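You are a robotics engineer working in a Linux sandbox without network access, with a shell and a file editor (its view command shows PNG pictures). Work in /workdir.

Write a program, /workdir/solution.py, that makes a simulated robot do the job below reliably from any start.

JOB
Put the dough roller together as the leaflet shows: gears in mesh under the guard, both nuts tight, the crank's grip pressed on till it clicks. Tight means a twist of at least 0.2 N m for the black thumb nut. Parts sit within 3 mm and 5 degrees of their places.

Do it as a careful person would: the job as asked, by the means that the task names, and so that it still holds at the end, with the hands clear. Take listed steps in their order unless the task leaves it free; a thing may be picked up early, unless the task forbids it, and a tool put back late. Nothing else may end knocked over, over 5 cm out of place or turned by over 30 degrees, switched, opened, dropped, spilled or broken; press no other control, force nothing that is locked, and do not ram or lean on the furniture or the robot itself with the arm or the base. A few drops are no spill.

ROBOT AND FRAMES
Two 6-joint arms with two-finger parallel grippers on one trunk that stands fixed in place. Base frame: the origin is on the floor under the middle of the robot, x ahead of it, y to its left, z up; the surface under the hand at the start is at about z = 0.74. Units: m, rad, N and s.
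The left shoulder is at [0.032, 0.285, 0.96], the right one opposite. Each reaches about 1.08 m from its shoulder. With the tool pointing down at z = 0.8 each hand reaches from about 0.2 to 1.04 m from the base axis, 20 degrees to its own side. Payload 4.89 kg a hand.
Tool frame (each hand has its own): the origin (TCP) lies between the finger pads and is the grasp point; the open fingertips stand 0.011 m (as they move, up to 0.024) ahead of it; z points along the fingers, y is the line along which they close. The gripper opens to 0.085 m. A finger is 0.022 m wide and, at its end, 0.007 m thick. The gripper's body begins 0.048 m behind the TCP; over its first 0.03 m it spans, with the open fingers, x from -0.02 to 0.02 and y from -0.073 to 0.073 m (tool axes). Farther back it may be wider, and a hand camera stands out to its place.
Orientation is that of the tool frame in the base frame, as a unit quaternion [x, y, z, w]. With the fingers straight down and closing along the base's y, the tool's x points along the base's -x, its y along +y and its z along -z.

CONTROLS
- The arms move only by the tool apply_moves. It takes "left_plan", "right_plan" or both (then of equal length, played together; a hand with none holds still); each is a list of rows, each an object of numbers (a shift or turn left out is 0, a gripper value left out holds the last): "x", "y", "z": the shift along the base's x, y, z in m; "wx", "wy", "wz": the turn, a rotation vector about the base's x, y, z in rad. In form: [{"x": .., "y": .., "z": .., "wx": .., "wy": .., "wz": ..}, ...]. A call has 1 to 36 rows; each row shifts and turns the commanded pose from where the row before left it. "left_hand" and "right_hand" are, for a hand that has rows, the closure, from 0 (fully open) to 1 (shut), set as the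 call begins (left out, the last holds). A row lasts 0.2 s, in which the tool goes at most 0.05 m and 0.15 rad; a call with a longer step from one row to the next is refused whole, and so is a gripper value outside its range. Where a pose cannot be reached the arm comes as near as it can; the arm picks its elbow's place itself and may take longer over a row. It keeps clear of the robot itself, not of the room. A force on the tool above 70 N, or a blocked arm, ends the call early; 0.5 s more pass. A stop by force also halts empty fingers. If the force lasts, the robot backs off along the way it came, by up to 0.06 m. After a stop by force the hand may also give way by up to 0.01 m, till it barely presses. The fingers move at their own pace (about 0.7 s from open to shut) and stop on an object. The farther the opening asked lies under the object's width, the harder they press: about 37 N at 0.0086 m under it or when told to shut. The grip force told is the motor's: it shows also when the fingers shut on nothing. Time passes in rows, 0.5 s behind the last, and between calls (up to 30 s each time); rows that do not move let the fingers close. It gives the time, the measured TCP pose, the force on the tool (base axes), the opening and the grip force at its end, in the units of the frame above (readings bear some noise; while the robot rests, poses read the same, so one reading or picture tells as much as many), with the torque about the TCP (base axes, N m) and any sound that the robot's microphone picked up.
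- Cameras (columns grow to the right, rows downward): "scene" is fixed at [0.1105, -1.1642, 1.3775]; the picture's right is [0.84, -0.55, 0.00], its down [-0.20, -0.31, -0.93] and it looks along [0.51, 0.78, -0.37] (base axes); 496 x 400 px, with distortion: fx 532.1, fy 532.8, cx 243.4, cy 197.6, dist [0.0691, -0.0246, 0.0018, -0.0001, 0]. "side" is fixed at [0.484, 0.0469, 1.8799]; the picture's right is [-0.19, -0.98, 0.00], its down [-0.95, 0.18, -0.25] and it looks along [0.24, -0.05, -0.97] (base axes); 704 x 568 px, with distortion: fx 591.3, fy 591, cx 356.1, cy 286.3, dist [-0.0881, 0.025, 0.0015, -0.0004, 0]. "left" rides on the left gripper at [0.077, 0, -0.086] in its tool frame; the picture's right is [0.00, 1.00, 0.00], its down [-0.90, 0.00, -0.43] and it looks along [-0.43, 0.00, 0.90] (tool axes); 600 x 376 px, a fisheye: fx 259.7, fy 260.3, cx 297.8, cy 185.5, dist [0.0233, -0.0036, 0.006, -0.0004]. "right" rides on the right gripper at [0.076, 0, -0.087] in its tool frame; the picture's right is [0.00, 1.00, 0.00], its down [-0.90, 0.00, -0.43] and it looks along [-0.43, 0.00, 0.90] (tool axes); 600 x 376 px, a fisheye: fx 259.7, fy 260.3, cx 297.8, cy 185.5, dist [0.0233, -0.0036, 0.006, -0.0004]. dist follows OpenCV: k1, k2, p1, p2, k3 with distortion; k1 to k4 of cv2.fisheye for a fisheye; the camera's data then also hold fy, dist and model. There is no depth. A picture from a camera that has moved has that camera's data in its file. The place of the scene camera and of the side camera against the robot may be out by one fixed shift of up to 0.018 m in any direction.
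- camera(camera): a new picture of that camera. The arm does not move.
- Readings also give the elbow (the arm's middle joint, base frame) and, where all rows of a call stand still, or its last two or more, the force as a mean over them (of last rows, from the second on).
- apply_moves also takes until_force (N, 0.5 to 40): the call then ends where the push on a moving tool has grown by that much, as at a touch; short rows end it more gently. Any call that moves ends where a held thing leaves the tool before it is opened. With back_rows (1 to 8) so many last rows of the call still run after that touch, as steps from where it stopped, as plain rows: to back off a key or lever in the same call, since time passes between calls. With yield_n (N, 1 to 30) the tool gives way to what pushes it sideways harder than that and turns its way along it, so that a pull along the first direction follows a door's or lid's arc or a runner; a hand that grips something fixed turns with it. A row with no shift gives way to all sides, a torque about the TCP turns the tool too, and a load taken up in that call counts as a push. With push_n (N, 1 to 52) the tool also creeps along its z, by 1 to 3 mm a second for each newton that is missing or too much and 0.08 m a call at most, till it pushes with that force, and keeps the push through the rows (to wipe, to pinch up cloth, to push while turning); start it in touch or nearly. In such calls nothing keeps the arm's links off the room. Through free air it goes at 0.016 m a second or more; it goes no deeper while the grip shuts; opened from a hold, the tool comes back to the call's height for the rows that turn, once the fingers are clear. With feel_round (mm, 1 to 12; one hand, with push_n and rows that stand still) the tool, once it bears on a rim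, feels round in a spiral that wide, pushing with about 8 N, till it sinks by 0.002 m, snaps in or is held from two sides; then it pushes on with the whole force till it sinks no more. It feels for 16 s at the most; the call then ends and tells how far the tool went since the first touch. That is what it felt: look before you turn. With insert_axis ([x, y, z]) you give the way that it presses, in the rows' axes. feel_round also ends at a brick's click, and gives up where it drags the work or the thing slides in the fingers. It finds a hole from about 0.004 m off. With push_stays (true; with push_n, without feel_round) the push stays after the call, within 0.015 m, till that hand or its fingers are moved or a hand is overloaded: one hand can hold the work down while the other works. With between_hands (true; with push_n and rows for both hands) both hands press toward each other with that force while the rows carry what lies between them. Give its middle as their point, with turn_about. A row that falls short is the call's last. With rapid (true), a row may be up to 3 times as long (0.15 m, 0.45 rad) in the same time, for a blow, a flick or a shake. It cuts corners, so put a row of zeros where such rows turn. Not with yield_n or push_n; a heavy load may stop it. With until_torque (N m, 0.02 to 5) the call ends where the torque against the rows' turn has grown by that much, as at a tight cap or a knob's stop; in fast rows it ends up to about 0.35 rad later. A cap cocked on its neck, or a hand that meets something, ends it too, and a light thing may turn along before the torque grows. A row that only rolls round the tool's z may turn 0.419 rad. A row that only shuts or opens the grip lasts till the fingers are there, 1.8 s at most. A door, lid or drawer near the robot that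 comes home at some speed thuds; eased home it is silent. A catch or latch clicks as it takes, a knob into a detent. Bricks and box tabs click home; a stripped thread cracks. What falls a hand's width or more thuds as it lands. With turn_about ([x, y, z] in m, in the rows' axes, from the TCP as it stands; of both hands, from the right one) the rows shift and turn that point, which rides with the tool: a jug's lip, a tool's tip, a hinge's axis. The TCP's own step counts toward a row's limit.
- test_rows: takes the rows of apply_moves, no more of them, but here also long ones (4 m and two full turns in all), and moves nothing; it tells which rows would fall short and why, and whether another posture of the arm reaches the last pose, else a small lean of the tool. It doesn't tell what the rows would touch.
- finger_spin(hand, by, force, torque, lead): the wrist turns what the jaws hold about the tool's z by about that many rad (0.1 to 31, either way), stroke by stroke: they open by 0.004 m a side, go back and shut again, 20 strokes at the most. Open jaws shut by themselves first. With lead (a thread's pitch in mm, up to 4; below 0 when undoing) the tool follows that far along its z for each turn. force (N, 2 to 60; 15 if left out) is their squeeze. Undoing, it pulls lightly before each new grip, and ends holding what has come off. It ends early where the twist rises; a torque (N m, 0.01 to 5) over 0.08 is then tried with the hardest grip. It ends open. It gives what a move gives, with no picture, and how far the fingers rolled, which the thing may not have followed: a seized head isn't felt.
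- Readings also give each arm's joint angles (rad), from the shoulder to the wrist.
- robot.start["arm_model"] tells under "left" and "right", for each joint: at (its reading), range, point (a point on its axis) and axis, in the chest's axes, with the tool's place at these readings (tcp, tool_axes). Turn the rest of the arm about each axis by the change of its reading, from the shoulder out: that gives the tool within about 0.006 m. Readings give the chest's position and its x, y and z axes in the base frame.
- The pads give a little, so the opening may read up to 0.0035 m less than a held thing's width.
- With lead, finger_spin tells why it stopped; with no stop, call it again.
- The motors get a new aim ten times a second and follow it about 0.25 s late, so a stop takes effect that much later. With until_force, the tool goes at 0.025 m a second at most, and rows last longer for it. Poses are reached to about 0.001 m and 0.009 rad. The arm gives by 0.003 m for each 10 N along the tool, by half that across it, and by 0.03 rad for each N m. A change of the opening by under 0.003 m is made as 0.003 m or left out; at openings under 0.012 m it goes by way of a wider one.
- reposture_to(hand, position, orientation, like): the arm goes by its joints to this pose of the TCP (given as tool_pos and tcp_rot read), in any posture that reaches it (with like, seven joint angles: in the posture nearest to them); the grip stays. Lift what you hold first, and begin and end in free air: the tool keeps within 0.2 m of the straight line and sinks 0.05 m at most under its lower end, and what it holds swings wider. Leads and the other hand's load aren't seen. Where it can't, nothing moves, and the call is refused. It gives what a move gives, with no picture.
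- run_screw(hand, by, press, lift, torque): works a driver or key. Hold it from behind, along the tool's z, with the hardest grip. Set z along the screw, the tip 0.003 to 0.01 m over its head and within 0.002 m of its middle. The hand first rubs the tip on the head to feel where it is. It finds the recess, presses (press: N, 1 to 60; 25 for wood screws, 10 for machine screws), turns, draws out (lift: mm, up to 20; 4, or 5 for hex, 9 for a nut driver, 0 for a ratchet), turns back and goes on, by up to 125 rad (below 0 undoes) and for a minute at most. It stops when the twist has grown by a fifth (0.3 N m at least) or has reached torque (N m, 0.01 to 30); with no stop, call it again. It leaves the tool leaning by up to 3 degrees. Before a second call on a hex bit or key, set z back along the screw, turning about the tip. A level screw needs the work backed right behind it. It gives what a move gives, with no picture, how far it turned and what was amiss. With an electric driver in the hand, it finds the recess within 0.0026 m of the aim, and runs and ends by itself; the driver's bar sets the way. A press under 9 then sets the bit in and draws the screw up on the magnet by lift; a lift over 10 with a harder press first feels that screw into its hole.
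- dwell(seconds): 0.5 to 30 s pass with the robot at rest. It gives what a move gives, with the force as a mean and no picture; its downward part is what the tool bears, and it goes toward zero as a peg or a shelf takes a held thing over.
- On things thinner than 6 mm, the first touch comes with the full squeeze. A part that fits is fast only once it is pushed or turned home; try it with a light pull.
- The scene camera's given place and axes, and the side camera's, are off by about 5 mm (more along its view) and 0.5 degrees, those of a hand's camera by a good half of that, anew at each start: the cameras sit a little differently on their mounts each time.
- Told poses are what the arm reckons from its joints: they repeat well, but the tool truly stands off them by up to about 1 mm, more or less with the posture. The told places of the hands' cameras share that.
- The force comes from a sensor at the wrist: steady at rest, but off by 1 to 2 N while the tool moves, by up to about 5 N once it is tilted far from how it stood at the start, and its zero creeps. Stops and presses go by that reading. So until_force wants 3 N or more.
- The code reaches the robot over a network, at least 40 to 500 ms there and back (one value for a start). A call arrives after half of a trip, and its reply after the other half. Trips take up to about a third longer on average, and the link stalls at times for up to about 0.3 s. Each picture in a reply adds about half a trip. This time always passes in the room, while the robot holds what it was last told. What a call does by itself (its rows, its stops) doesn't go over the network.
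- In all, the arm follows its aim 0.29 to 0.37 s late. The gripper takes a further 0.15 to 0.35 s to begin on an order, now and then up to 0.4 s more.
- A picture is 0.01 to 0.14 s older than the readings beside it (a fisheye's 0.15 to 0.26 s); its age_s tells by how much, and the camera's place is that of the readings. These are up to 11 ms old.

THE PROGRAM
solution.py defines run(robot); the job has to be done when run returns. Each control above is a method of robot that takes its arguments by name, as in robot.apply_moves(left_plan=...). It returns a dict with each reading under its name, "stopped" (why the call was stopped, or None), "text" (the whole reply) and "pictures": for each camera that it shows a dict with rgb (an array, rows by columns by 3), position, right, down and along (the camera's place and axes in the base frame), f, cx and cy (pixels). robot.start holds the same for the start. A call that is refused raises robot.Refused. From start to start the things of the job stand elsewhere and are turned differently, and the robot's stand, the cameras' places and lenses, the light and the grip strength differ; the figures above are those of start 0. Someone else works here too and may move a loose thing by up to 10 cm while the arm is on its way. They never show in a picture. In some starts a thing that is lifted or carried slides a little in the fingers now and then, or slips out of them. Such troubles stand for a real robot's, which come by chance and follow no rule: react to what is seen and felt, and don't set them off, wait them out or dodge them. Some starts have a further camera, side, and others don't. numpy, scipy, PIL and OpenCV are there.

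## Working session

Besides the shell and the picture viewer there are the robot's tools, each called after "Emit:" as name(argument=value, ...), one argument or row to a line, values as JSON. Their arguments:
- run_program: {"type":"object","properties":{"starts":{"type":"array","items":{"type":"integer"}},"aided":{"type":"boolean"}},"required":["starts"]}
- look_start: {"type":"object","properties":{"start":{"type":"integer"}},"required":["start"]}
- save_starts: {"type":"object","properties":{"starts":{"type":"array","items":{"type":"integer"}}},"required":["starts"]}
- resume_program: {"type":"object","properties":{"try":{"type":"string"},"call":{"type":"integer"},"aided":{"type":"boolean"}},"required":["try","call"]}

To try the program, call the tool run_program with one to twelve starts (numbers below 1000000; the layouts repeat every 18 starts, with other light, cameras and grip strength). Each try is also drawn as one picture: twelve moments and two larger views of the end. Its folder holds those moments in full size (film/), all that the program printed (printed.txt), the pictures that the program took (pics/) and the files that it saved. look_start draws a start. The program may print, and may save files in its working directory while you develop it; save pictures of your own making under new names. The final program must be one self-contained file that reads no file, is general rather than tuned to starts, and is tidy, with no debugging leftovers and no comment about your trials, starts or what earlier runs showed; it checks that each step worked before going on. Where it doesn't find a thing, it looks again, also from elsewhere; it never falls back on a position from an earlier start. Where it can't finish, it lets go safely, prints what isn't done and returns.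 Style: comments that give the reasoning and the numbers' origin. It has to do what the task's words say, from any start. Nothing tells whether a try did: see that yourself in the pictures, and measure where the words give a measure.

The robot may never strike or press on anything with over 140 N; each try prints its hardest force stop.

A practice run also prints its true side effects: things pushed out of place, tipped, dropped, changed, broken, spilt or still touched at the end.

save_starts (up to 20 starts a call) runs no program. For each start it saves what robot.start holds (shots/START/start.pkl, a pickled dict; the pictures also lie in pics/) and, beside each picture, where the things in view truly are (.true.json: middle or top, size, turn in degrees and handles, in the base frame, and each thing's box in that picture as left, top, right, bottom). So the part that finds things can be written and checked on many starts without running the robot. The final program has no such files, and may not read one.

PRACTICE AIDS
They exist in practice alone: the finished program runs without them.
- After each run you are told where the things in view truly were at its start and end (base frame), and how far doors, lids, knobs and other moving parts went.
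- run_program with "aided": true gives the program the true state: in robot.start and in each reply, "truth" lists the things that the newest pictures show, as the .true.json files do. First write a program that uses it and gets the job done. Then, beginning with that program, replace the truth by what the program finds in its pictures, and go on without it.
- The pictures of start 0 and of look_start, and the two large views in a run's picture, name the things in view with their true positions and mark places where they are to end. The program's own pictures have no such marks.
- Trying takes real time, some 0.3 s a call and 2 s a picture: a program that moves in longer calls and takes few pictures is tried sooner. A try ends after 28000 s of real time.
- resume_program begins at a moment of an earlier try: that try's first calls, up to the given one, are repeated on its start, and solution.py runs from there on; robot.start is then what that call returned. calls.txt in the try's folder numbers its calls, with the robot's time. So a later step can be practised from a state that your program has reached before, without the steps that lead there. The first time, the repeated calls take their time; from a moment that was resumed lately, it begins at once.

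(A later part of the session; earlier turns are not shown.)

```bash
cd /workdir; cat src/a_base.py src/b_shape.py src/c_grip.py src/f_kinds.py
```

```text
"""Puts the dough roller together in the order of its leaflet.

The hands' cameras do all the seeing. A survey finds the parts by their outlines and colours, and
pictures of the frame from many sides measure how each camera sits on its hand. From then on each
part is measured just before it is taken, and again in the hand, in one picture with the place it
goes to, so that the errors of arm and camera cancel. Every fit is felt going in and looked at
afterwards; a part that was moved, slid or fell is looked for anew and taken again.
"""

import contextlib
import functools
import itertools

import cv2
import numpy as np
from scipy import ndimage
from scipy.spatial import ConvexHull
from scipy.spatial.transform import Rotation

MM = 0.001
EX, EY, EZ = np.eye(3)
HANDS = ("left", "right")
OTHER = {"left": "right", "right": "left"}
# The height of the table's top, from the robot's description.
FLOOR = 0.74


class Setback(Exception):
    """A step went wrong in a way that a fresh look and another attempt may mend."""


# ---------------------------------------------------------------------------------------------
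# Poses: 4 x 4 matrices, in metres. Where it says so, a function takes stacks of them as well.
# ---------------------------------------------------------------------------------------------

def unit(v):
    v = np.asarray(v, float)
    return v / (np.linalg.norm(v, axis=-1, keepdims=True) + 1e-12)


def pose(rotation=None, position=(0, 0, 0)):
    T = np.eye(4)
    if rotation is not None:
        T[:3, :3] = rotation
    T[:3, 3] = position
    return T


def shift(x=0.0, y=0.0, z=0.0):
    return pose(None, (x, y, z))


def turn(axis, degrees):
    return pose(cv2.Rodrigues(np.radians(degrees) * np.asarray(axis, float))[0])


def inverse(T):
    return pose(T[:3, :3].T, -T[:3, :3].T @ T[:3, 3])


def apply(T, points):
    return np.asarray(points, float) @ T[:3, :3].T + T[:3, 3]


def moved(T, by):
    """T, or a stack, shifted in the outer axes."""
    T = T.copy()
    T[..., :3, 3] += by
    return T


def twisted(T, twist):
    """T shifted by twist[:3] and turned about its own origin by twist[3:], in the outer axes."""
    return pose(cv2.Rodrigues(np.array(twist[3:], float))[0] @ T[:3, :3], T[:3, 3] + twist[:3])


def twist_between(A, B):
    return np.r_[B[:3, 3] - A[:3, 3], Rotation.from_matrix(B[:3, :3] @ A[:3, :3].T).as_rotvec()]


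def gap_between(A, B):
    """Distance (m) and angle (degrees) between two poses."""
    twist = twist_between(A, B)
    return np.linalg.norm(twist[:3]), np.degrees(np.linalg.norm(twist[3:]))


def line_between(A, B, step, swing=0.14):
    """Evenly spaced poses after A up to B, at most step (m) and swing (rad) apart."""
    twist = twist_between(A, B)
    count = int(max(np.linalg.norm(twist[:3]) / step, np.linalg.norm(twist[3:]) / swing)) + 1
    return [twisted(A, twist * (k + 1) / count) for k in range(count)]


def axes_from(z, y):
    """The rotation with this z axis whose y axis lies nearest to the given one."""
    z = unit(z)
    x = unit(np.cross(y, z))
    return np.stack([x, np.cross(z, x), z], 1)


def levelled(T):
    """T turned by the least angle that makes its z axis point straight up."""
    return twisted(T, np.r_[0, 0, 0, np.cross(T[:3, 2], EZ)])


def grounded(T):
    """T levelled, and with its origin on the table."""
    return moved(levelled(T), (FLOOR - T[2, 3]) * EZ)


# ---------------------------------------------------------------------------------------------
# Shapes: unions of convex solids. They are given in mm and kept in metres.
# ---------------------------------------------------------------------------------------------

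def along_axis(u, v, w, axis):
    """Points from section coordinates (u, v) and a run w along the axis 'x', 'y' or 'z'."""
    u, v, w = np.broadcast_arrays(u, v, w)
    return np.stack({"x": (w, u, v), "y": (u, w, v), "z": (u, v, w)}[axis], -1) * MM


class Solid:
    """A convex body with its straight edges, its round edges and, if turned, its mantle."""

    def __init__(self, corners, lines=(), rings=(), mantle=None):
        self.corners, self.lines, self.rings, self.mantle = corners, lines, rings, mantle
        planes = ConvexHull(corners).equations
        self.planes = planes[np.unique(planes.round(5) + 0.0, axis=0, return_index=True)[1]]


def prism(section, start, end, axis="z"):
    u, v = np.array(section, float).T
    low, high = along_axis(u, v, start, axis), along_axis(u, v, end, axis)
    before, after = unit(low - np.roll(low, 1, 0)), unit(np.roll(low, -1, 0) - low)
    sharp = (before * after).sum(1) < 0.8
    lines = [*zip(low, np.roll(low, 1, 0)), *zip(high, np.roll(high, 1, 0)),
             *zip(low[sharp], high[sharp])]
    return Solid(np.r_[low, high], lines)


def box(x0, x1, y0, y1, z0, z1):
    return prism([(x0, y0), (x1, y0), (x1, y1), (x0, y1)], z0, z1)


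def rounded(x0, x1, y0, y1, radius):
    corners = [(x1 - radius, y1 - radius), (x0 + radius, y1 - radius),
               (x0 + radius, y0 + radius), (x1 - radius, y0 + radius)]
    return [(x + radius * np.cos(a), y + radius * np.sin(a))
            for k, (x, y) in enumerate(corners) for a in np.radians(90 * k + np.arange(4) * 30)]


def ring(radius, at, centre=(0, 0), axis="z"):
    return along_axis(*centre, at, axis), np.eye(3)["xyz".index(axis)], radius * MM


def lathe(profile, centre=(0, 0), axis="z", creases=(0, -1)):
    """A convex turned body from (run, radius) pairs; creases tells which of them show as edges."""
    run, radius = np.array(profile, float).T
    angle = np.arange(12)[:, None] * np.pi / 6
    corners = along_axis(centre[0] + radius * np.cos(angle), centre[1] + radius * np.sin(angle),
                         run, axis).reshape(-1, 3)
    rings = [ring(r, w, centre, axis) for w, r in profile]
    return Solid(corners, (), [rings[k] for k in creases], rings)


def stack_planes(solids):
    """All planes as one array (solid, face, 4), padded with planes that hold everything."""
    planes = np.zeros((len(solids), max(len(s.planes) for s in solids), 4))
    planes[..., 3] = -10.0
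    for row, solid in zip(planes, solids):
        row[:len(solid.planes)] = solid.planes
    return planes


class Shape:
    """Solids, plus sample points on the edges and mantles that a camera can make out."""

    def __init__(self, solids, holes=(), step=2.0):
        self.solids, self.planes = solids, stack_planes(solids)
        self.corners = np.concatenate([s.corners for s in solids])
        self.low, self.high = self.corners.min(0), self.corners.max(0)
        self.middle = (self.low + self.high) / 2
        self.radius = np.linalg.norm(self.corners - self.middle, axis=1).max()
        self.boxes = [((s.corners.min(0) + s.corners.max(0)) / 2, np.ptp(s.corners, axis=0) / 2) for s in solids]
        self.step = step * MM
        self._sample_edges(holes)
        self._sample_mantles()

    def _spread(self, length):
        count = max(1, int(length / self.step + 0.4))
        return (np.arange(count)[:, None] + 0.5) / count

    def _ring_samples(self, centre, axis, radius):
        u, v = np.roll(axis, 1), np.roll(axis, 2)
        angle = 2 * np.pi * self._spread(max(2 * np.pi * radius, 12 * self.step))
        return np.c_[centre + radius * (np.cos(angle) * u + np.sin(angle) * v),
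                     np.cos(angle) * v - np.sin(angle) * u]

    def _sample_edges(self, holes):
        straight = [np.zeros((0, 6))]
        for a, b in (line for s in self.solids for line in s.lines):
            points = a + (b - a) * self._spread(np.linalg.norm(b - a))
            straight.append(np.c_[points, np.tile(unit(b - a), (len(points), 1))])
        straight = np.concatenate(straight)
        # An edge that lies in a flat face of the union, or inside it, does not show.
        u = unit(np.cross(straight[:, 3:], (0.31, 0.52, 0.8)))
        v = np.cross(straight[:, 3:], u)
        filled = sum(self.distance(straight[:, :3] + 0.2 * MM * (np.cos(a) * u + np.sin(a) * v)) < 0
                     for a in np.arange(16) * np.pi / 8)
        rings = [r for s in self.solids for r in s.rings] + list(holes)
        self.edges = np.concatenate([straight[(filled != 8) & (filled < 14)]]
                                    + [self._ring_samples(*r) for r in rings])

    def _sample_mantles(self):
        rows = [np.zeros((0, 8))]
        for mantle in (s.mantle for s in self.solids if s.mantle):
            for (a, axis, ra), (b, _, rb) in zip(mantle, mantle[1:]):
                run = (b - a) @ axis
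                t = self._spread(abs(run))
                rows.append(np.c_[a + (b - a) * t, np.tile(axis, (len(t), 1)), ra + (rb - ra) * t,
                                  np.full(len(t), (rb - ra) / run)])
        self.mantles = np.concatenate(rows)

    def distance(self, points):
        """Distance to the nearest face plane: exact before a face, too small beside a corner."""
        flat = self.planes.reshape(-1, 4)
        heights = (flat[:, :3] @ points.T + flat[:, 3:]).reshape(*self.planes.shape[:2], -1)
        return heights.max(1).min(0)

    def outline(self, eye):
        """Points and tangents of all edges, and of the mantles' outlines as seen from eye."""
        centre, axis, radius, slope = np.split(self.mantles, [3, 6, 7], 1)
        run = ((eye - centre) * axis).sum(1, keepdims=True)
        across = eye - centre - run * axis
        cosine = (radius + slope * run) / (np.linalg.norm(across, axis=1, keepdims=True) + 1e-9)
        real = np.abs(cosine[:, 0]) < 0.98
        u = unit(across)
        v = np.cross(axis, u) * np.sqrt(np.maximum(0, 1 - cosine ** 2))
        rows = [np.c_[centre + radius * out, unit(axis + slope * out)][real]
                for out in (cosine * u + v, cosine * u - v)]
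        return np.split(np.concatenate([self.edges] + rows), 2, 1)

    def hides(self, eye, points, grow=-0.15 * MM):
        """Whether the line from eye to each point passes through the shape, grown by so much."""
        return self.entry(eye, points, grow) < 1

    def entry(self, eye, points, grow):
        """How much of each such line lies before the shape, from 0 to 1."""
        shares = np.ones(len(points))
        sight = points - eye
        nearest = np.clip(sight @ (self.middle - eye) / (sight ** 2).sum(1), 0, 1)
        close = np.linalg.norm(eye + nearest[:, None] * sight - self.middle, axis=1) < self.radius + 0.005
        if close.any():
            flat = self.planes.reshape(-1, 4).astype(np.float32)
            rate = flat[:, :3] @ sight[close].T.astype(np.float32) + np.float32(1e-12)
            meet = -(flat[:, :3] @ eye + flat[:, 3] - grow).astype(np.float32)[:, None] / rate
            size = (*self.planes.shape[:2], -1)
            enter = np.where(rate < 0, meet, 0).reshape(size).max(1)
            leave = np.where(rate > 0, meet, 1).reshape(size).min(1)
            shares[close] = np.where(np.maximum(enter, 0) < leave, enter, 1).min(0).clip(0, 1)
        return shares


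def finger_lead(opening):
    """How far the fingertips stand ahead of the TCP. The fingers swing on 57.5 mm links, which
    gives the 11 mm (open) to 24 mm (nearly shut) of the robot's description."""
    return (np.sqrt(57.5 ** 2 - (opening / MM / 2 - 5.5) ** 2) - 33.0) * MM


def link(a, b, radius, half_width):
    a, b = np.array(a, float), np.array(b, float)
    run = unit(b - a) * radius
    side = np.array([-run[1], run[0]])
    return prism([a - run + side, b + run + side, b + run - side, a - run - side], -half_width, half_width, "x")


_GRIPPERS = {}


def gripper_shape(opening):
    """The gripper in its tool frame, as it hides things from its own camera."""
    key = int(round(opening / (0.5 * MM)))
    if key not in _GRIPPERS:
        inner, tip = key / 4, finger_lead(key * 0.5 * MM) / MM
        solids = [box(-30, 30, -38, 38, -140, -66)]
        for s in (1, -1):
            solids += [box(-11, 11, s * inner, s * (inner + 7.5), tip - 37.5, tip),
                       link((s * (inner + 8), tip - 24), (s * (inner + 8), tip - 44), 6, 8),
                       link((s * (inner + 8), tip - 44), (s * (inner + 25.5), tip - 51), 6.5, 14),
                       link((s * 13, -77.5), (s * (inner + 7.5), tip - 44.5), 6, 19.5),
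                       link((s * (55 + inner / 6), -64 - inner * 0.56), (s * (inner + 25.5), tip - 51), 6, 14)]
        _GRIPPERS[key] = Shape(solids, step=6)
    return _GRIPPERS[key]


class Kind:
    """A sort of thing: its shape, its colours, the ways it can lie, and its symmetries."""

    def __init__(self, name, shape, colour, clarity, downs=(-EZ,), turns=(np.eye(4),), perch=None, gold_from=None):
        """clarity is the quality that judge() usually gives the real thing; downs holds the directions
        that can point down; perch is the height (mm) at which it lies on its board."""
        self.name, self.shape, self.clarity, self.turns = name, shape, clarity, np.array(turns)
        # Poses on a level surface, with the middle over the origin; the usual one comes first.
        self.rests = [self._resting(unit(down)) for down in downs]
        self.first_rest = self.rests[0] if perch is None else shift(*(-shape.middle[:2]), perch * MM)
        inner = self._inner_points()
        golden = inner[:, 0] > (np.inf if gold_from is None else gold_from * MM)
        self.patches = [(colour, inner[~golden])] + [("gold", inner[golden])] * bool(golden.any())
        self.grasps, self.widths, self.grasp_costs = np.zeros((0, 4, 4)), np.zeros(0), np.zeros(0)
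        self.spheres = self._cover()

    def _resting(self, down):
        tilt = turn(unit(np.cross(down, -EZ)) if down[2] < 0.99 else EX, np.degrees(np.arccos(-down[2])))
        x, y, _ = apply(tilt, self.shape.middle)
        return shift(-x, -y, -apply(tilt, self.shape.corners)[:, 2].min()) @ tilt

    def footing(self, T):
        """The height of the surface that the thing would rest on at T."""
        return apply(T, self.shape.corners)[:, 2].min()

    def nearest_turn(self, T, like):
        """T under the symmetry that brings it nearest to the other pose."""
        poses = T @ self.turns
        return poses[np.einsum("nij,ij->n", poses[:, :3, :3], like[:3, :3]).argmax()]

    def misfit(self, A, B):
        """Distance (m) and angle (degrees) between two poses; a round part's spin does not count."""
        middle = shift(*self.shape.middle)
        distance, angle = gap_between(self.nearest_turn(A, B) @ middle, B @ middle)
        if len(self.turns) > 4:
            axis = unit(twist_between(*self.turns[:2])[3:])
            angle = np.degrees(np.arccos(min(1, (A[:3, :3] @ axis) @ (B[:3, :3] @ axis))))
        return distance, angle

    def alike(self, A, B):
        distance, angle = gap_between(self.nearest_turn(A, B), B)
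        return distance < 6 * MM and angle < 20

    def _inner_points(self):
        """Points spread through the solids: wherever they are seen from, they show the surface."""
        random = np.random.default_rng(0)
        total = sum(np.prod(half) for _, half in self.shape.boxes)
        points = np.concatenate([middle + half * random.uniform(-0.8, 0.8, (int(150 * np.prod(half) / total), 3))
                                 for middle, half in self.shape.boxes])
        return points[self.shape.distance(points) < 0]

    def _cover(self):
        """Small spheres over the surface, by which a carried thing is kept clear of the others."""
        points = np.r_[self.shape.corners, self.shape.edges[:, :3], self.shape.outline(np.ones(3))[0]]
        cell = max(0.008, self.shape.radius / 6)
        points = points[np.unique(np.round(points / cell), axis=0, return_index=True)[1]]
        return np.c_[points, np.full(len(points), 2 * MM)]

    def pinch(self, point, across, width, bites, toward=-EZ, leans=range(-180, 180, 15), cost=0.0):
        """Adds the grasps that close across the given direction on a point (mm), with the fingertips
        each of the bites (mm) past it, leaning every way that leaves the hand clear of the part."""
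        body = Obstacles([(self.shape, np.eye(4))], room=False)
        spheres = hand_spheres((width + 10) * MM)
        for lean, bite, side in itertools.product(leans, bites, (1, -1)):
            z = apply(turn(across, lean), toward)
            tcp = np.array(point) * MM + z * (bite * MM - finger_lead(width * MM))
            grasp = pose(axes_from(z, side * np.array(across)), tcp)
            if body.clearance(placed(grasp, spheres)) > 0.5 * MM or self.name.endswith("roller"):
                self.grasps = np.r_[self.grasps, [grasp]]
                self.widths = np.r_[self.widths, width * MM]
                self.grasp_costs = np.r_[self.grasp_costs, cost + 0.12 * (max(bites) - bite)]


def spun(axis, count):
    return [turn(axis, 360 * k / count) for k in range(count)]


class Kinds:
    """All kinds. Grasp widths are the measured sizes; bites keep the fingertips off the neighbours."""

    def __init__(self):
        sides = (-EZ, EX, EY, EZ)
        self.frame = Kind("frame", frame_shape(), "blue", 0.6)
        self.leaflet = Kind("leaflet", leaflet_shape(), "pale", 0.35)
        self.leaflet.patches.append(("blue", MM * np.array([on_leaflet(y, z) for y, z in LEAFLET_BLUES])))
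        self.rack = Kind("rollers' rack", rack_shape(), "wood", 0.4)
        self.board = Kind("plate's board", plate_board_shape(), "wood", 0.4)
        # On the table a roller lies on its gear and its body's far end, at a slope of 0.9 degrees.
        lying = [(-0.016, 0, -1)]
        self.drive = Kind("drive roller", roller_shape(True), "pale", 0.4, lying, spun(EX, 6), 28.8, gold_from=96)
        self.top = Kind("top roller", roller_shape(False), "pale", 0.4, lying, spun(EX, 12), 28.8, gold_from=96)
        self.bronze = Kind("bronze block", block_shape(35.4, 22.8), "gold", 0.48, sides, spun(EZ, 2))
        self.keeper = Kind("keeper", block_shape(25), "dark", 0.5, sides[:3],
                           spun(EZ, 2) + [shift(z=25 * MM) @ turn(axis, 180) for axis in (EX, EY)])
        self.guard = Kind("guard", guard_shape(), "red", 0.68, (-EZ, -EX, EX, EY, -EY))
        self.plate = Kind("top plate", plate_shape(), "pale", 0.72, turns=spun(EZ, 2), perch=15.5)
        self.nut = Kind("thumb nut", nut_shape(), "dark", 0.72, (-EZ, EZ, EX), spun(EZ, 24))
        self.table = Kind("dough table", dough_table_shape(), "pale", 0.56, (-EZ, EY, EZ, EX), spun(EZ, 2))
        self.crank = Kind("crank", crank_shape(), "pale", 0.56, (-EZ, (0.044, 1, 0), (0.044, -1, 0)))
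        # The grip lies on its cone, whose flank slopes by 2.5 in 32.
        self.grip = Kind("crank grip", grip_shape(), "brown", 0.7, ((32, 0, -2.5), -EZ, EZ), spun(EZ, 24))
        self._add_grasps()
        # The loose parts and their numbers, the plainest first: each one found is ruled out for the next.
        # Both rollers are looked for as the short one.
        self.stock = [(self.guard, 1), (self.plate, 1), (self.top, 2), (self.table, 2), (self.bronze, 2),
                      (self.grip, 1), (self.nut, 2), (self.keeper, 2), (self.crank, 1)]
        self.fixtures = self.frame, self.leaflet, self.rack, self.board

    def _add_grasps(self):
        for s in (1, -1):
            self.frame.pinch((s * POST_X, s * STUD_Y, 150), EX, 13.2, [14], leans=range(-40, 41, 10))
        for roller, roll in itertools.product((self.drive, self.top), np.arange(-30, 31, 7.5)):
            # The gear draws the centre of mass about 12 mm toward its end.
            roller.pinch((12, 0, 0), turn(EX, roll)[:3, 1], 33.8, [9], -turn(EX, roll)[:3, 2], range(-45, 46, 15))
        for block, height in ((self.bronze, 35.4), (self.keeper, 25)):
            block.pinch((0, 0, height - 6), EX, 20.9, [1, 3, 6, 10], leans=range(-60, 61, 15))
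            block.pinch((0, 0, height / 2), EX, 20.9, [3, 8], cost=1)
            block.pinch((0, 0, height / 2), EY, 34.3, [0, 5], cost=1)
        self.guard.pinch((0, 0, 134), EY, 54.8, [0, 6, 12], leans=range(-90, 91, 15))
        self.guard.pinch((0, 0, 80), EY, 54.8, [2, 6], cost=1)
        self.guard.pinch((0, 0, 134), EX, 21, [6, 12], leans=range(-90, 91, 15), cost=2)
        self.plate.pinch((0, 0, 4), EY, 56, [0, 2.5, 5, 8], leans=range(-45, 46, 15))
        self.nut.pinch((0, 0, 9.7), EY, 25.9, [0, 2.5, 5])
        for x in (-66.9, 66.9):
            self.table.pinch((x, 0, 108), EX, 4, [2, 5, 8], leans=range(-45, 46, 15))
            for y in (-17, 17):
                self.table.pinch((x, y, 60), EX, 4, [8], cost=2)
        self.crank.pinch((0, 0, 13), EY, 23.9, [1, 4, 8, 11], leans=range(-60, 61, 15))
        self.crank.pinch((CRANK_THROW, 0, 28), EX, 8, [1, 5], cost=2)
        self.grip.pinch((0, 0, 38), EY, 22.9, [3, 6, 9])
```

```bash
cd /workdir; cat dev/lg.sh; dev/lg.sh 021_start30 392 432 200; echo; dev/lg.sh 021_start36 505 545 200
```

```text
#!/bin/sh
# lg.sh RUN FROM TO : the log without the routine lines
awk -v a=${2:-0} -v b=${3:-99999} '{n=substr($1,2)+0} n>=a&&n<=b' $( [ -d /workdir/runs/$1 ] && echo /workdir/runs/$1/log.txt || ls /workdir/runs/$1*/log.txt | head -1) | grep -v "apply [0-9]* {'.*_hand'" | grep -v "{'until_force': \(7.0\|20\)}.* w[0-9.]*  $" | sed 's/the force on the tool changed by as much as was asked.*/FORCE/; s/until_force/uf/; s/  */ /g' | cut -c1-${4:-210}
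[395] measure thumb nut [393, 395] True q1.09 lead51 [ 0.3 -0.24 0.01] [0. 0. 0.01]
[395] grab left thumb nut lean0 w25.9 play9 [0. 0. 4.7]
[398] measure thumb nut [398] True q1.16 lead57 [-0.23 0.17 -0. ] [-0.01 0. 0.04]
[403] . apply 36 {} t=1332.8 F[ 0.8 0.8 -0.5] M[-0.12 0.12 -0.04] w0.0 stopped in row 8 (left hand): the held thing left the tool; the commanded pose is now the measured one thud
[403] SETBACK stopped in row 8 (left hand): the held thing left the tool; the commanded pose is now the measured one < do fill fit_in go >
[408] measure frame [406, 408] True q1.12 lead0 [ 1.87 -1.66 -0.39] [-0.02 -0.08 -0.08]
[408] STEP do thumb nut at the gears' end t=1345.7 cpu89
[408] FIND AGAIN thumb nut
[418] measure thumb nut [416, 418] True q1.11 lead52 [0.03 0.1 0.23] [-1.09 0.42 0.13]
[418] found [-161.45 128.13 -0.32] [ -2.67 2.68 -23.5 ]
[418] SET ASIDE thumb nut
[423] measure thumb nut [420, 423] True q1.17 lead62 [ 0.21 0.64 -0.01] [-0. 0. 0.01]
[423] SETBACK the thumb nut cannot be put out of the way < do fill make_room set_aside >
[427] measure frame [425, 427] True q1.15 lead0 [ 0.16 0.15 -0.01] [-0.01 -0.07 0.01]
[427] STEP do thumb nut at the gears' end t=1419.9 cpu107
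[427] FIND AGAIN thumb nut

[507] measure crank grip [505, 507] True q1.05 lead80 [-0.18 -0.14 -0.03] [-0. -0. 0.01]
[507] grab left crank grip lean4 w22.9 play9 [ 6. 0. 38.]
[510] measure crank grip [510] True q0.90 lead82 [ 0.16 0.21 -0.01] [-0. -0. -0.2]
[514] set_down left [576.07 215.87 748.92]
[516] HELD 1 133 195 SLID [ 0.87 0.16 -1.33 -0.03 20.73 0.05] 0.34 0.95
[516] held q0.95 [-0.26 0.17 -1.37] [-0.05 20.48 -0.02]
[518] . apply 22 {'uf': 5.0} t=1828.3 F[ 0.2 -1.5 1.4] M[0.11 0.07 0.05] w0.0 stopped in row 5 (left hand): the held thing left the tool; the commanded pose is now the measured one 
[518] SETBACK the crank grip has slipped < do fill set_down >
[523] measure frame [521, 523] True q1.11 lead30 [ 0.05 -0.39 -0.22] [-0.09 0.03 -0.16]
[523] STEP do crank's grip t=1839.5 cpu110
[523] FIND AGAIN crank grip
[533] measure crank grip [531, 533] True q1.13 lead48 [-0.07 0.01 0.92] [-0.77 0.57 -0.14]
[533] found [-34.61 -18.79 -0.97] [-1.98 -4.81 -6.42]
[533] grab left crank grip lean11 w22.9 play9 [ 2.9 0. 37.22]
[537] measure crank grip [537] True q1.15 lead70 [-0.3 -0.41 0.18] [-0.55 0.39 0.09]
[543] frame q0.40 [0. 0. 0.] [-0. -0. -0.]
[543] HELD 1 128 128 [ 0.69 -0.03 -0.9 0.01 0.53 -0.01] 0.8 0.8
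[543] held q0.80 [-0.53 0.28 -0.27] [-0.14 -0.48 -0.05]
[543] crank -0.8 [-11.7 -6.93 -3.21 0.19 1.9 5.1 8. ] [-51.92 -76.16 -75.85 -75.9 -73.78 -65.06 -63.85] 0.0
[543] crank roll -0.8
```

```bash
cd /workdir; cat src/i_find.py src/h_arms.py; sed -n 95,172p src/g_kin.py
```

```text
# ---------------------------------------------------------------------------------------------
# Finding things by outline and colour
# ---------------------------------------------------------------------------------------------

def ramp(value, zero, one):
    return np.clip((value - zero) / (one - zero), 0, 1)


def colour_match(colour, rgb, table):
    """How well pixels match a colour, from 0 to 1. Colours are logarithms of ratios to the table's
    own, which takes out exposure and cast; the bounds enclose what the parts were seen to span."""
    red, light, blue = np.moveaxis(np.log(rgb + 8) - np.log(table + 8), -1, 0)
    red, blue = red - light, blue - light
    cool = blue - red
    if colour == "blue":
        return ramp(cool, 0.25, 0.5)
    if colour == "red":
        return ramp(red, 0.22, 0.38) * ramp(blue, -0.35, -0.2)
    if colour == "gold":
        return ramp(blue, -0.12, -0.3) * ramp(light, 0.1, -0.1)
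    if colour == "brown":
        return ramp(red, 0.04, 0.13) * ramp(red, 0.5, 0.38) * ramp(blue, -0.32, -0.2) * ramp(light, -0.25, -0.5)
    if colour == "dark":
        return ramp(light, -0.2, -0.5) * ramp(cool, -0.05, 0.05) * ramp(cool, 0.5, 0.35)
    if colour == "table":
        return ramp(np.abs(cool), 0.11, 0.05) * ramp(light, -0.5, -0.3)
    if colour == "wood":
        return ramp(cool, -0.06, -0.16) * ramp(light, -0.7, -0.4)
    # Steel and white plastic are just a little cooler than the table, or blown out.
    cooler = np.maximum(ramp(cool, -0.03, 0.08), 0.7 * ramp(rgb.min(-1), 235, 250))
    return cooler * ramp(cool, 0.45, 0.3) * ramp(light, -1.0, -0.6)


class Overhead:
    """What the views show on level planes, as if seen from straight above, in cells of 3 mm."""

    CELL, LAYER, DIRECTIONS = 3 * MM, 8 * MM, 8

    def __init__(self, views, floor, low, high):
        self.views, self.floor, self.low = views, floor, np.array(low)
        self.size = 8 * np.ceil((np.array(high) - low) / self.CELL / 8).astype(int)
        self.maps = {}

    def _warp(self, view, layer):
        """The view's pixels under each cell and their weights, worked out for every eighth cell."""
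        x, y = np.meshgrid(*(self.low[k] + self.CELL * (np.arange(0, self.size[k], 8) + 3.5) for k in (0, 1)),
                           indexing="ij")
        points = np.stack([x, y, 0 * x + self.floor + layer * self.LAYER], -1)
        sight = points - view.camera[:3, 3]
        slant = (sight[..., :2] ** 2).sum(-1) / sight[..., 2] ** 2
        weight = view.worth * np.exp(-slant) / (sight ** 2).sum(-1) * (sight @ view.camera[:3, 2] > 0)
        pixels, weight = (cv2.resize(a.astype(np.float32), tuple(map(int, self.size[::-1])))
                          for a in (view.project(points), weight))
        return pixels, weight * cv2.remap(view.open_pixels, pixels, None, cv2.INTER_NEAREST)

    def _blend(self, layer, measure):
        total, weights = 0, 1e-3
        for view in self.views:
            pixels, weight = self._warp(view, layer)
            if weight.max() > 0:
                total, weights = total + measure(view, pixels) * weight[..., None], weights + weight
        return total / weights[..., None] if np.ndim(total) else np.zeros((*self.size, 2), np.float32)

    @staticmethod
    def _edge_field(view, pixels):
        """Gradients with doubled angles, so that both signs agree, and with their length capped."""
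        flat = cv2.remap(view.smooth, pixels, None, cv2.INTER_LINEAR)
        dx, dy = cv2.Sobel(flat, -1, 0, 1, scale=0.125), cv2.Sobel(flat, -1, 1, 0, scale=0.125)
        xx, yy, xy = (cv2.transform(p, np.ones((1, 3))) for p in (dx * dx, dy * dy, dx * dy))
        return np.dstack([xx - yy, 2 * xy]) / (xx + yy + 10.0 ** 2)[..., None]

    def evidence(self, layer, channel):
        """A map, from 0 to 255, of a colour (by name) or of edges (by their normal's direction)."""
        if (layer, channel) not in self.maps:
            if isinstance(channel, str):
                found = {channel: self._blend(layer, lambda view, pixels: cv2.remap(
                    view.colour(channel), pixels, None, cv2.INTER_LINEAR)[..., None])[..., 0]}
            else:
                field = self._blend(layer, self._edge_field)
                found = {k: 255 * cv2.dilate(field @ np.float32([np.cos(a), np.sin(a)]), np.ones((3, 3)))
                         for k, a in enumerate(np.arange(self.DIRECTIONS) * 2 * np.pi / self.DIRECTIONS)}
            self.maps.update({(layer, k): np.clip(v, 0, 255).astype(np.uint8) for k, v in found.items()})
        return self.maps[layer, channel]

    def _mean_evidence(self, points, channels):
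        """For each cell, the mean evidence at these points, taken from that cell."""
        total = np.zeros(self.size, np.uint16)
        for (i, j), z, channel in zip(np.round(points[:, :2] / self.CELL).astype(int), points[:, 2], channels):
            rows, columns = self.size
            source = self.evidence(int(round(z / self.LAYER)), channel)
            total[max(-i, 0):rows - max(i, 0), max(-j, 0):columns - max(j, 0)] += \
                source[max(i, 0):rows - max(-i, 0), max(j, 0):columns - max(-j, 0)]
        return total * np.float32(1 / 255 / len(points))

    def proposals(self, kind, rest, count, free):
        """The likeliest poses of a kind that lies this way, at cells whose middles pass free()."""
        eye = apply(inverse(rest), 0.7 * EZ)
        points, tangents = kind.shape.outline(eye)
        level = (np.abs(tangents @ rest[2, :3]) < 0.3) & ~kind.shape.hides(eye, points)
        points, tangents = (some(a[level], 60) for a in (points, tangents))
        patches = [(colour, apply(rest, some(inner, 20))) for colour, inner in kind.patches]
        for _, inner in patches:
            inner[:, 2] = np.round(inner[:, 2] / self.LAYER / 2) * self.LAYER * 2
        # Turns in steps that move the farthest point by two cells.
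        span = np.linalg.norm(apply(rest, points)[:, :2], axis=1).max()
        best, best_yaw = np.zeros(self.size, np.float32), np.zeros(self.size, np.float32)
        for yaw in np.linspace(0, 360, max(24, int(np.pi * span / self.CELL)), endpoint=False):
            T = turn(EZ, yaw) @ rest
            along = tangents @ T[:3, :3].T
            normals = np.round(np.arctan2(along[:, 0], -along[:, 1]) / np.pi * self.DIRECTIONS).astype(int)
            score = self._mean_evidence(apply(T, points), (normals % self.DIRECTIONS).tolist())
            for colour, inner in patches:
                score *= 0.15 + self._mean_evidence(apply(turn(EZ, yaw), inner), [colour] * len(inner))
            best_yaw[score > best] = yaw
            best = np.maximum(best, score)
        # Likenesses in the leaflet's print or on the next table have none of our table round them.
        around = (span + 0.02) * np.array([T[:3, 0] for T in spun(EZ, 16)])
        best *= 0.3 + 0.7 * ramp(self._mean_evidence(around, ["table"] * 16), 0.1, 0.45)
        cells = np.argwhere((best == cv2.dilate(best, np.ones((7, 7)))) & (best > 0.05))
        cells = cells[np.argsort(-best[tuple(cells.T)])][:400]
        spots = np.c_[self.low + cells * self.CELL, np.full(len(cells), self.floor)]
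        keep = free(spots + apply(rest, kind.shape.middle))
        return [(best[i, j], shift(*spot) @ turn(EZ, best_yaw[i, j]) @ rest)
                for (i, j), spot in zip(cells[keep][:count], spots[keep])]


def some(rows, count):
    return rows[np.linspace(0, len(rows) - 1, min(count, len(rows))).astype(int)]


def best_views(kind, T, views, others, count):
    """The views that show the most of a thing, and the largest."""
    points = apply(T, some(kind.patches[0][1], 20))
    worth = [view.worth * view.pixels_per_metre(points.mean(0)) ** 2 * view.free(points, others).mean()
             for view in views]
    return [views[k] for k in np.argsort(worth)[::-1][:count] if worth[k] > 0.1 * max(worth)]


def judge(kind, T, views, others):
    """How well the views bear out a kind at T, from 0 to 1, and the weight of the evidence.

    The weight grows with each edge sample that is found and shrinks with each that is missing,
    so it tells between two poses that look much alike."""
    support = np.concatenate([np.zeros(0)] + [edge_support(kind.shape, T, view, others)[0] for view in views])
    shares = []
    for colour, points in kind.patches:
        points = apply(T, points)
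        matches = [view.sample(view.colour(colour), view.project(points[free])[None])[0] / 255
                   for view in views for free in [view.free(points, others)] if free.any()]
        shares += [np.concatenate(matches).mean()] if matches else []
    if len(support) < 8:
        return 0.0, -1e3
    return support.mean() * np.sqrt(min(shares, default=1)), (support - 0.4).sum()


def credit(kind, T, view, others):
    """A score that tells between the ways in which a thing may lie. Each cell of the picture counts
    once: for the pose if it shows the edge or the colour that it should, else against it."""
    support, pixels = edge_support(kind.shape, T, view, others)
    cells, numbers = np.unique(np.round(pixels / view.CELL), axis=0, return_inverse=True)
    best = np.zeros(len(cells))
    np.maximum.at(best, numbers.ravel(), support)
    colour, camera = kind.patches[0][0], inverse(T) @ view.camera
    # Pale parts are too like the table for their outline to tell anything.
    if colour == "pale":
        return (best - 0.4).sum()
    pixels, rays = view.cells
    depths = kind.shape.entry(camera[:3, 3], apply(camera, rays), 0)
    shown = depths < 1
    shown[shown] = view.free(apply(view.camera, rays[shown] * (depths[shown, None] - MM)), others)
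    return (best - 0.4).sum() + (view.colour(colour)[tuple(pixels[shown].T)] / 255 - 0.5).sum()


def flipped(kind, T, rests):
    """The other ways in which a thing could lie in the same box, of those that are allowed."""
    middle = shift(*kind.shape.middle)
    for axis in np.eye(3):
        flip = middle @ turn(axis, 180) @ inverse(middle)
        if not kind.alike(flip, np.eye(4)):
            for S, rest in itertools.product(kind.turns, rests):
                # The turn from the resting pose has to be one about the vertical, or nearly.
                tip = T @ flip @ S @ inverse(rest)
                if tip[2, 2] > np.cos(np.radians(12)):
                    x, y, _ = apply(T, kind.shape.middle)
                    yield pose(levelled(tip)[:3, :3], (x, y, kind.footing(T) - kind.footing(rest))) @ rest
                    break


def refine(kind, T, views, others, off, rests=(), askew=0.15, lead=0.0):
    """Fits a thing that lies within off (mm) of T and within askew (mm and degrees) of its height
    and level, also the other ways round that rests allow, over which earlier views give T a lead
    in credit. Returns the best pose, its quality and its lead."""
    give = (off, off, askew, askew, askew, 8)
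    reaches = [reach for reach in (12, 8, 5, 3) if reach <= off] + [2, 1]
    T = fit(kind.shape, T, views, others, give, reaches)
    rivals = [T] + [fit(kind.shape, U, views, others, give, reaches[-3:]) for U in flipped(kind, T, rests)]
    if len(rivals) > 1:
        credits = np.array([sum(credit(kind, U, view, others) for view in views) + lead * (U is T) for U in rivals])
        T, lead = rivals[credits.argmax()], np.diff(np.sort(credits))[-1]
    return T, judge(kind, T, views, others)[0], lead


def fit_roll(kind, T, views, others, rolls):
    """A roller's pose, turned about its axis as its teeth show; the fit starts from each of the rolls."""
    rivals = [fit(kind.shape, T @ turn(EX, roll), views, others, (0.5, 0.3, 0.3, 5, 0.2, 0.2), (1.5, 1, 0.7),
                  T[:3, :3]) for roll in rolls]
    return max(rivals, key=lambda U: judge(kind, U, views, others)[1])


def calibrate(shape, T, views, others, mounts):
    """Fits the frame's pose and both cameras' mounts to many views of it; returns the pose.

    Each view may also be off by itself a little, as the told tool pose is by up to 1 mm."""
    sizes = [(8, 8, 0.3, 0.03, 0.03, 3)] + [(4, 4, 4, 0.3, 0.3, 0.3)] * 2 + [(0.4, 0.4, 0.4, 0.04, 0.04, 0.04)] * len(views)
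    prior = (1.5 / (np.array(sizes) * np.repeat([MM, np.pi / 180], 3))).ravel() ** 2
    total = np.zeros(len(prior))
    for count, reach in enumerate((9, 7, 5, 4, 3, 2, 2, 2)):
        if count % 3 == 0:
            edges = [view.visible_edges(shape, T, others) for view in views]
        blocks = []
        for k, (view, samples) in enumerate(zip(views, edges)):
            if len(samples[0]):
                points, rates, offsets, strength = view.edge_terms(T, samples, reach)
                rows = np.zeros((len(points), len(sizes), 6))
                rows[:, 0] = twist_rows(points, rates, T[:3, 3])
                rows[:, 1 + HANDS.index(view.name)] = rows[:, 3 + k] = \
                    -twist_rows(points, rates, view.camera[:3, 3]) @ np.kron(np.eye(2), view.camera[:3, :3])
                blocks.append(np.c_[rows.reshape(len(points), -1), offsets, strength])
        terms = np.concatenate(blocks)
        step, _ = robust_step(terms[:, :-2], *terms[:, -2:].T, max(0.5, reach / 3), prior, -total)
        total += step
        frame_step, *steps = step.reshape(-1, 6)
        T = twisted(T, frame_step)
        for hand, twist in zip(HANDS, steps):
            mounts[hand] = mounts[hand] @ twisted(np.eye(4), twist)
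        for view, twist in zip(views, steps[2:]):
            view.slack = view.slack @ twisted(np.eye(4), twist)
    return T


# ---------------------------------------------------------------------------------------------
# Talking to the robot
# ---------------------------------------------------------------------------------------------

class Arms:
    """Moves the hands through absolute poses, and keeps the latest readings."""

    ROWS_PER_CALL = 36

    def __init__(self, robot):
        self.robot, self.reading = robot, robot.start
        self.aim = {hand: self.tool(hand) for hand in HANDS}
        self.sounds = []
        # How each camera sits on its hand as told (a mean, as single readings are rounded),
        # and the correction to that, which calibrate() measures.
        self.told_mounts = {hand: [] for hand in HANDS}
        self.mounts = {hand: np.eye(4) for hand in HANDS}

    def tool(self, hand):
        return pose(Rotation.from_quat(self.reading[hand + "_tcp_rot"]).as_matrix(), self.reading[hand + "_tool_pos"])

    def joints(self, hand):
        q = joints_for(hand, self.tool(hand))
        return q if np.isfinite(q).all() else np.delete(self.reading[hand + "_joint angles"], 2)

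    def opening(self, hand):
        return self.reading[hand + "_grip_width"]

    def force(self, hand):
        return np.array(self.reading[hand + "_wrist_force"])

    def call(self, control, hands, **arguments):
        """Runs a control that moves these hands; tells why it stopped, or None."""
        try:
            self.reading = getattr(self.robot, control)(**arguments)
        except self.robot.Refused as refusal:
            raise Setback(f"the robot refused: {refusal}") from refusal
        if self.reading.get("heard"):
            self.sounds.append(str(self.reading["heard"]))
        for hand in hands:
            # A stop, and any control that steers by itself, leaves the aim at the measured pose.
            if self.reading["stopped"] or control != "apply_moves":
                self.aim[hand] = self.tool(hand)
        return self.reading["stopped"]

    def follow(self, paths, rest=2, **options):
        """Plays a list of poses for each hand, then rests so many rows, as the arm runs late."""
        paths = {hand: [*path, *[path[-1]] * rest] for hand, path in paths.items()}
        for first in range(0, max(map(len, paths.values())), self.ROWS_PER_CALL):
            plans, ends = {}, {}
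            for hand, path in paths.items():
                part = [self.aim[hand], *path[first:first + self.ROWS_PER_CALL]]
                plans[hand + "_plan"] = [dict(zip(("x", "y", "z", "wx", "wy", "wz"), map(float, twist_between(a, b))))
                                         for a, b in zip(part, part[1:])]
                ends[hand] = part[-1]
            stopped = self.call("apply_moves", paths, **plans, **options)
            if stopped:
                return stopped
            self.aim.update(ends)
        return None

    def slide(self, hand, goal, step=0.025, **options):
        return self.follow({hand: line_between(self.aim[hand], goal, step)}, **options)

    def settle(self, hand, goal, lever=0.0):
        """Reaches goal as exactly as the arm can, for a point that far ahead of the TCP.

        The arm ignores errors under 1 mm and 0.009 rad, but follows a larger step well. So the
        goal is approached from just beyond those bounds, and what is still missing is added."""
        aside = goal @ shift(z=-3 * MM) @ turn(EZ, 1.5)
        for _ in range(3):
            stopped = self.follow({hand: [*line_between(self.aim[hand], aside, 0.02), goal]})
            if stopped:
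                return stopped
            miss = twist_between(goal, self.tool(hand))
            if np.linalg.norm(miss[:3] + np.cross(miss[3:], lever * goal[:3, 2])) < 0.45 * MM:
                break
            self.aim[hand] = self.tool(hand)
        return None

    def open_to(self, hand, width):
        """Sets the opening, and waits for the fingers, which may begin up to 0.75 s late."""
        if abs(width - self.opening(hand)) > 3 * MM:
            closure = float(np.clip(1 - width / FULL_OPENING, 0, 1))
            self.follow({hand: [self.aim[hand]]}, rest=4, **{hand + "_hand": closure})

    def look(self, hand, known):
        picture = self.robot.camera(camera=hand)["pictures"][hand]
        view = View(hand, picture, self.mounts, opening=self.opening(hand), known=known)
        self.told_mounts[hand].append(twist_between(CAMERA_ON_TOOL, inverse(self.tool(hand)) @ view.told))
        view.tool = view.told @ inverse(twisted(CAMERA_ON_TOOL, np.median(self.told_mounts[hand], 0)))
        return view
        rows += [(0, s * (55 + inner / 6), -64 - inner * 0.56, 14), (0, s * 35, -85, 20),
                 (0, s * (40 + inner * 0.6), -55 - inner * 0.2, 13)]
    return np.array(rows, float) * MM


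def placed(T, spheres):
    centres = spheres[:, :3] @ np.swapaxes(T[..., :3, :3], -1, -2) + T[..., None, :3, 3]
    return np.concatenate([centres, np.broadcast_to(spheres[:, 3:], (*centres.shape[:-1], 1))], -1)


def link_spheres(points):
    """The arm's links as spheres, a few mm stouter than they look in the pictures."""
    links = [(0, 1, 0.065, 7), (2, 3, 0.05, 9), (4, 5, 0.046, 4), (5, 6, 0.046, 4)]
    centres = np.concatenate([np.linspace(points[..., a, :], points[..., b, :], count, axis=-2)
                              for a, b, _, count in links], -2)
    radii = np.concatenate([np.full((count, 1), radius) for _, _, radius, count in links])
    return np.concatenate([centres, np.broadcast_to(radii, (*centres.shape[:-1], 1))], -1)


def stout_spheres(hand, q):
    """A whole arm with its open hand, without the fingers' fine detail."""
    tool, points = arm_points(hand, q)
    return np.concatenate([link_spheres(points), placed(tool, STOUT_HAND)], -2)


def sphere_gap(a, b):
    apart = np.linalg.norm(a[..., :, None, :3] - b[..., None, :, :3], axis=-1)
    return (apart - a[..., :, None, 3] - b[..., None, :, 3]).min()


STOUT_HAND = np.r_[[row for row in hand_spheres(0.05) if row[3] > 0.012], [(0, 0, -0.015, 0.04)]]


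class Obstacles:
    """The table's plane, the boxes round the solids of (shape, pose) items, and the robot itself."""

    # The robot keeps clear of itself and would stop short of a pose that comes nearer than this.
    ARM_GAP = 0.02
    # Its bench and its trunk, as large as test_rows makes them out to be.
    BODY = Shape([box(-300, 170, -600, 600, 0, 810), box(-250, 150, -90, 90, 810, 1500)], step=500)
    # Clearances are told up to this much.
    RANGE = 0.06

    def __init__(self, items, other_arm=None, room=True):
        """With room false, the items are all that there is."""
        self.floor, self.other_arm = FLOOR if room else -np.inf, other_arm
        frames, halves = [], []
        for shape, T in items + [(self.BODY, np.eye(4))] * room:
            frames += [T @ shift(*middle) for middle, _ in shape.boxes]
            halves += [half for _, half in shape.boxes]
        frames, self.halves = np.array(frames, np.float32), np.array(halves, np.float32)
        self.axes, self.middles = frames[:, :3, :3], frames[:, :3, 3]
        self.extents = np.einsum("bij,bj->bi", np.abs(self.axes), self.halves)

    def clearance(self, spheres):
        spheres = spheres.reshape(-1, 4).astype(np.float32)
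        centres, radii = spheres[:, :3], spheres[:, 3]
        gap = min(self.RANGE, (centres[:, 2] - radii).min() - self.floor)
        low, high = (centres - radii[:, None]).min(0), (centres + radii[:, None]).max(0)
        near = ((self.middles + self.extents > low - gap) & (self.middles - self.extents < high + gap)).all(1)
        if gap > 0 and near.any():
            axes = self.axes[near]
            offsets = centres @ np.concatenate(axes, 1) - np.einsum("bi,bij->bj", self.middles[near], axes).ravel()
            squares = np.maximum(np.abs(offsets) - self.halves[near].ravel(), 0) ** 2
            distances = np.sqrt((squares[:, 0::3] + squares[:, 1::3] + squares[:, 2::3]).min(1))
            gap = min(gap, (distances - radii).min())
        return gap

    def arm_clearance(self, hand, q):
        """The same for the links, which also have to spare the other arm and their own hand."""
        if not np.isfinite(strain(q)).all():
            return -1.0
        tool, points = arm_points(hand, q)
        links, stout = link_spheres(points), placed(tool, STOUT_HAND)
        gap = min(self.clearance(links), sphere_gap(links[..., :12, :], stout) - self.ARM_GAP)
        if self.other_arm is not None:
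            gap = min(gap, sphere_gap(np.concatenate([links, stout], -2), self.other_arm) - self.ARM_GAP)
        return gap
```

```bash
cd /workdir; dev/lg.sh 021_start30 385 520 170 | grep -v "^\[[0-9]*\] \. apply" | head -70; grep -iE "nut" runs/021_start30/printed.txt | head; ls runs/021_start30 | grep -v -E "^(o_|v_|s_)"; cat dev/sh.py
```

```text
[386] settle 2 [ 0.23 0.09 -0.3 ] [-0.06 0.06 -0.03]
[387] enter [0. 0. 0. 0.] 0.0
[390] frame q1.10 [0.47 0.02 0.02] [0.02 0.01 0.03]
[390] fitted top plate q1.12 [-0.12 0.81 0.28] [0.14 0.09 0. ] seat [ -0.12 0.81 166.98]
[390] STEP do thumb nut at the gears' end t=1284.3 cpu88
[395] measure thumb nut [393, 395] True q1.09 lead51 [ 0.3 -0.24 0.01] [0. 0. 0.01]
[395] grab left thumb nut lean0 w25.9 play9 [0. 0. 4.7]
[398] measure thumb nut [398] True q1.16 lead57 [-0.23 0.17 -0. ] [-0.01 0. 0.04]
[403] SETBACK stopped in row 8 (left hand): the held thing left the tool; the commanded pose is now the measured one < do fill fit_in go >
[408] measure frame [406, 408] True q1.12 lead0 [ 1.87 -1.66 -0.39] [-0.02 -0.08 -0.08]
[408] STEP do thumb nut at the gears' end t=1345.7 cpu89
[408] FIND AGAIN thumb nut
[418] measure thumb nut [416, 418] True q1.11 lead52 [0.03 0.1 0.23] [-1.09 0.42 0.13]
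[418] found [-161.45 128.13 -0.32] [ -2.67 2.68 -23.5 ]
[418] SET ASIDE thumb nut
[423] measure thumb nut [420, 423] True q1.17 lead62 [ 0.21 0.64 -0.01] [-0. 0. 0.01]
[423] SETBACK the thumb nut cannot be put out of the way < do fill make_room set_aside >
[427] measure frame [425, 427] True q1.15 lead0 [ 0.16 0.15 -0.01] [-0.01 -0.07 0.01]
[427] STEP do thumb nut at the gears' end t=1419.9 cpu107
[427] FIND AGAIN thumb nut
[439] measure thumb nut [436, 439] True q1.07 lead16 [-0.07 0.05 -0.43] [ 0.43 0.58 -0.02]
[439] found [ 0.28 0.56 -0.49] [ 3.2 -0.3 -15.93]
[439] SET ASIDE thumb nut
[443] measure thumb nut [441, 443] True q1.15 lead90 [ 0.43 -0.11 -0.01] [0. 0. 0.01]
[443] SETBACK the thumb nut cannot be put out of the way < do fill make_room set_aside >
[447] measure frame [445, 447] True q1.14 lead0 [-0.44 -0.34 -0.04] [ 0. 0.1 -0.07]
[447] STEP do thumb nut at the gears' end t=1505.2 cpu131
[447] FIND AGAIN thumb nut
[458] measure thumb nut [455, 458] True q1.13 lead21 [-0.24 -0.05 0.07] [-0.36 0.75 0.16]
[458] found [-0.38 -0.45 0.72] [ -5.74 3.05 -87.26]
[458] SET ASIDE thumb nut
[463] measure thumb nut [460, 463] True q1.12 lead82 [-0.46 -0.23 -0. ] [ 0. -0. -0.04]
[463] SETBACK the thumb nut cannot be put out of the way < do fill make_room set_aside >
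[467] measure frame [465, 467] True q1.15 lead0 [-0.15 0.03 0.02] [-0.02 0.04 0.04]
[467] STEP do thumb nut at the gears' end t=1592.7 cpu154
[467] FIND AGAIN thumb nut
[477] measure thumb nut [475, 477] True q1.12 lead44 [-0.03 0.03 -0.12] [ 0.4 -0.49 -0.17]
[477] found [ 0.3 0.42 -0.26] [ 7.51 -5.49 118.49]
[477] SET ASIDE thumb nut
[481] measure thumb nut [479, 481] True q1.16 lead96 [0.14 0.43 0. ] [ 0. 0. -0.]
[481] SETBACK the thumb nut cannot be put out of the way < do fill make_room set_aside >
[485] measure frame [483, 485] True q1.15 lead0 [ 0.07 -0.05 0.01] [-0.03 -0.06 0. ]
[485] STEP do thumb nut at the gears' end t=1675.1 cpu180
[485] FIND AGAIN thumb nut
[495] measure thumb nut [493, 495] True q1.14 lead43 [-0.04 0.16 -0.3 ] [ 0.25 0.28 -0.11]
[495] found [-0.2 -0.4 0. ] [-0.02 -0.08 76.05]
[495] SET ASIDE thumb nut
[499] measure thumb nut [497, 499] True q1.12 lead87 [-0.16 -0.34 -0.01] [0. 0. 0.01]
[499] SETBACK the thumb nut cannot be put out of the way < do fill make_room set_aside >
[503] measure frame [501, 503] True q1.12 lead0 [ 0.36 0.15 -0.02] [ 0.05 -0.01 0.03]
[503] STEP do thumb nut at the gears' end t=1753.8 cpu202
[503] FIND AGAIN thumb nut
[513] measure thumb nut [511, 513] True q1.09 lead29 [-0.22 -0.05 -0.25] [0.53 0.8 0.08]
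[513] found [-0.03 0.42 -0.39] [ -3.38 2.46 -107.72]
[513] SET ASIDE thumb nut
[517] measure thumb nut [515, 517] True q0.96 lead93 [ 0.27 -0.02 -0. ] [ 0. 0. -0.]
[517] SETBACK the thumb nut cannot be put out of the way < do fill make_room set_aside >
Stopped: the thumb nut cannot be put out of the way. Not done: thumb nut at the gears' end, thumb nut at the crank's end, dough table, dough table, crank, crank's grip.
calls 572 setbacks ['the frame did not get to its site', 'stopped in row 8 (left hand): the held thing left ', 'the thumb nut cannot be put out of the way', 'the thumb nut cannot be put out of the way', 'the thumb nut cannot be put out of the way', 'the thumb nut cannot be put out of the way', 'the thumb nut cannot be put out of the way', 'the thumb nut cannot be put out of the way', 'the thumb nut cannot be put out of the way', 'the thumb nut cannot be put out of the way', 'the thumb nut cannot be put out of the way']
calls.txt
film
film.png
log.txt
pics
printed.txt
solution.py
import sys,glob,cv2,numpy as np
# sh.py RUN cols n n n ... : overlays (o_N) or, with prefix p, raw pictures
run=glob.glob(f'/workdir/runs/{sys.argv[1]}*')[0];cols=int(sys.argv[2]);ims=[]
for a in sys.argv[3:]:
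    if a[0]=='p': fs=glob.glob(f'{run}/pics/{int(a[1:]):03d}_*.png')
    else: fs=sorted(glob.glob(f'{run}/o_{int(a):03d}_*.jpg'))[-1:]
    ims+=[cv2.imread(f) for f in fs]
H=max(i.shape[0] for i in ims);Wd=max(i.shape[1] for i in ims)
ims=[cv2.copyMakeBorder(i,0,H-i.shape[0],0,Wd-i.shape[1],0) for i in ims]
while len(ims)%cols: ims.append(0*ims[0])
cv2.imwrite('/workdir/dev/m.png',np.vstack([np.hstack(ims[i:i+cols]) for i in range(0,len(ims),cols)]))
```

```bash
cd /workdir; ls runs/021_start30 | grep -E "^o_(39|40|41|42)"; python3 dev/sh.py 021_start30 3 398 410 412 414 416 418
```

```text
o_390_f.jpg
o_395_m.jpg
o_398_m.jpg
o_408_m.jpg
o_418_m.jpg
o_423_m.jpg
o_427_m.jpg
```

```bash
cd /workdir; ls runs/021_start30/pics | grep -E "^(39|40|41|42)"; python3 dev/sh.py 021_start30 3 p398 p406 p408 p410 p412 p414 p416 p418 p420
```

```text
392_left.json
392_left.png
398_left.json
398_left.png
403_left.json
403_left.png
413_left.json
413_left.png
417_right.json
417_right.png
419_right.json
419_right.png
422_right.json
422_right.png
428_right.json
428_right.png
```

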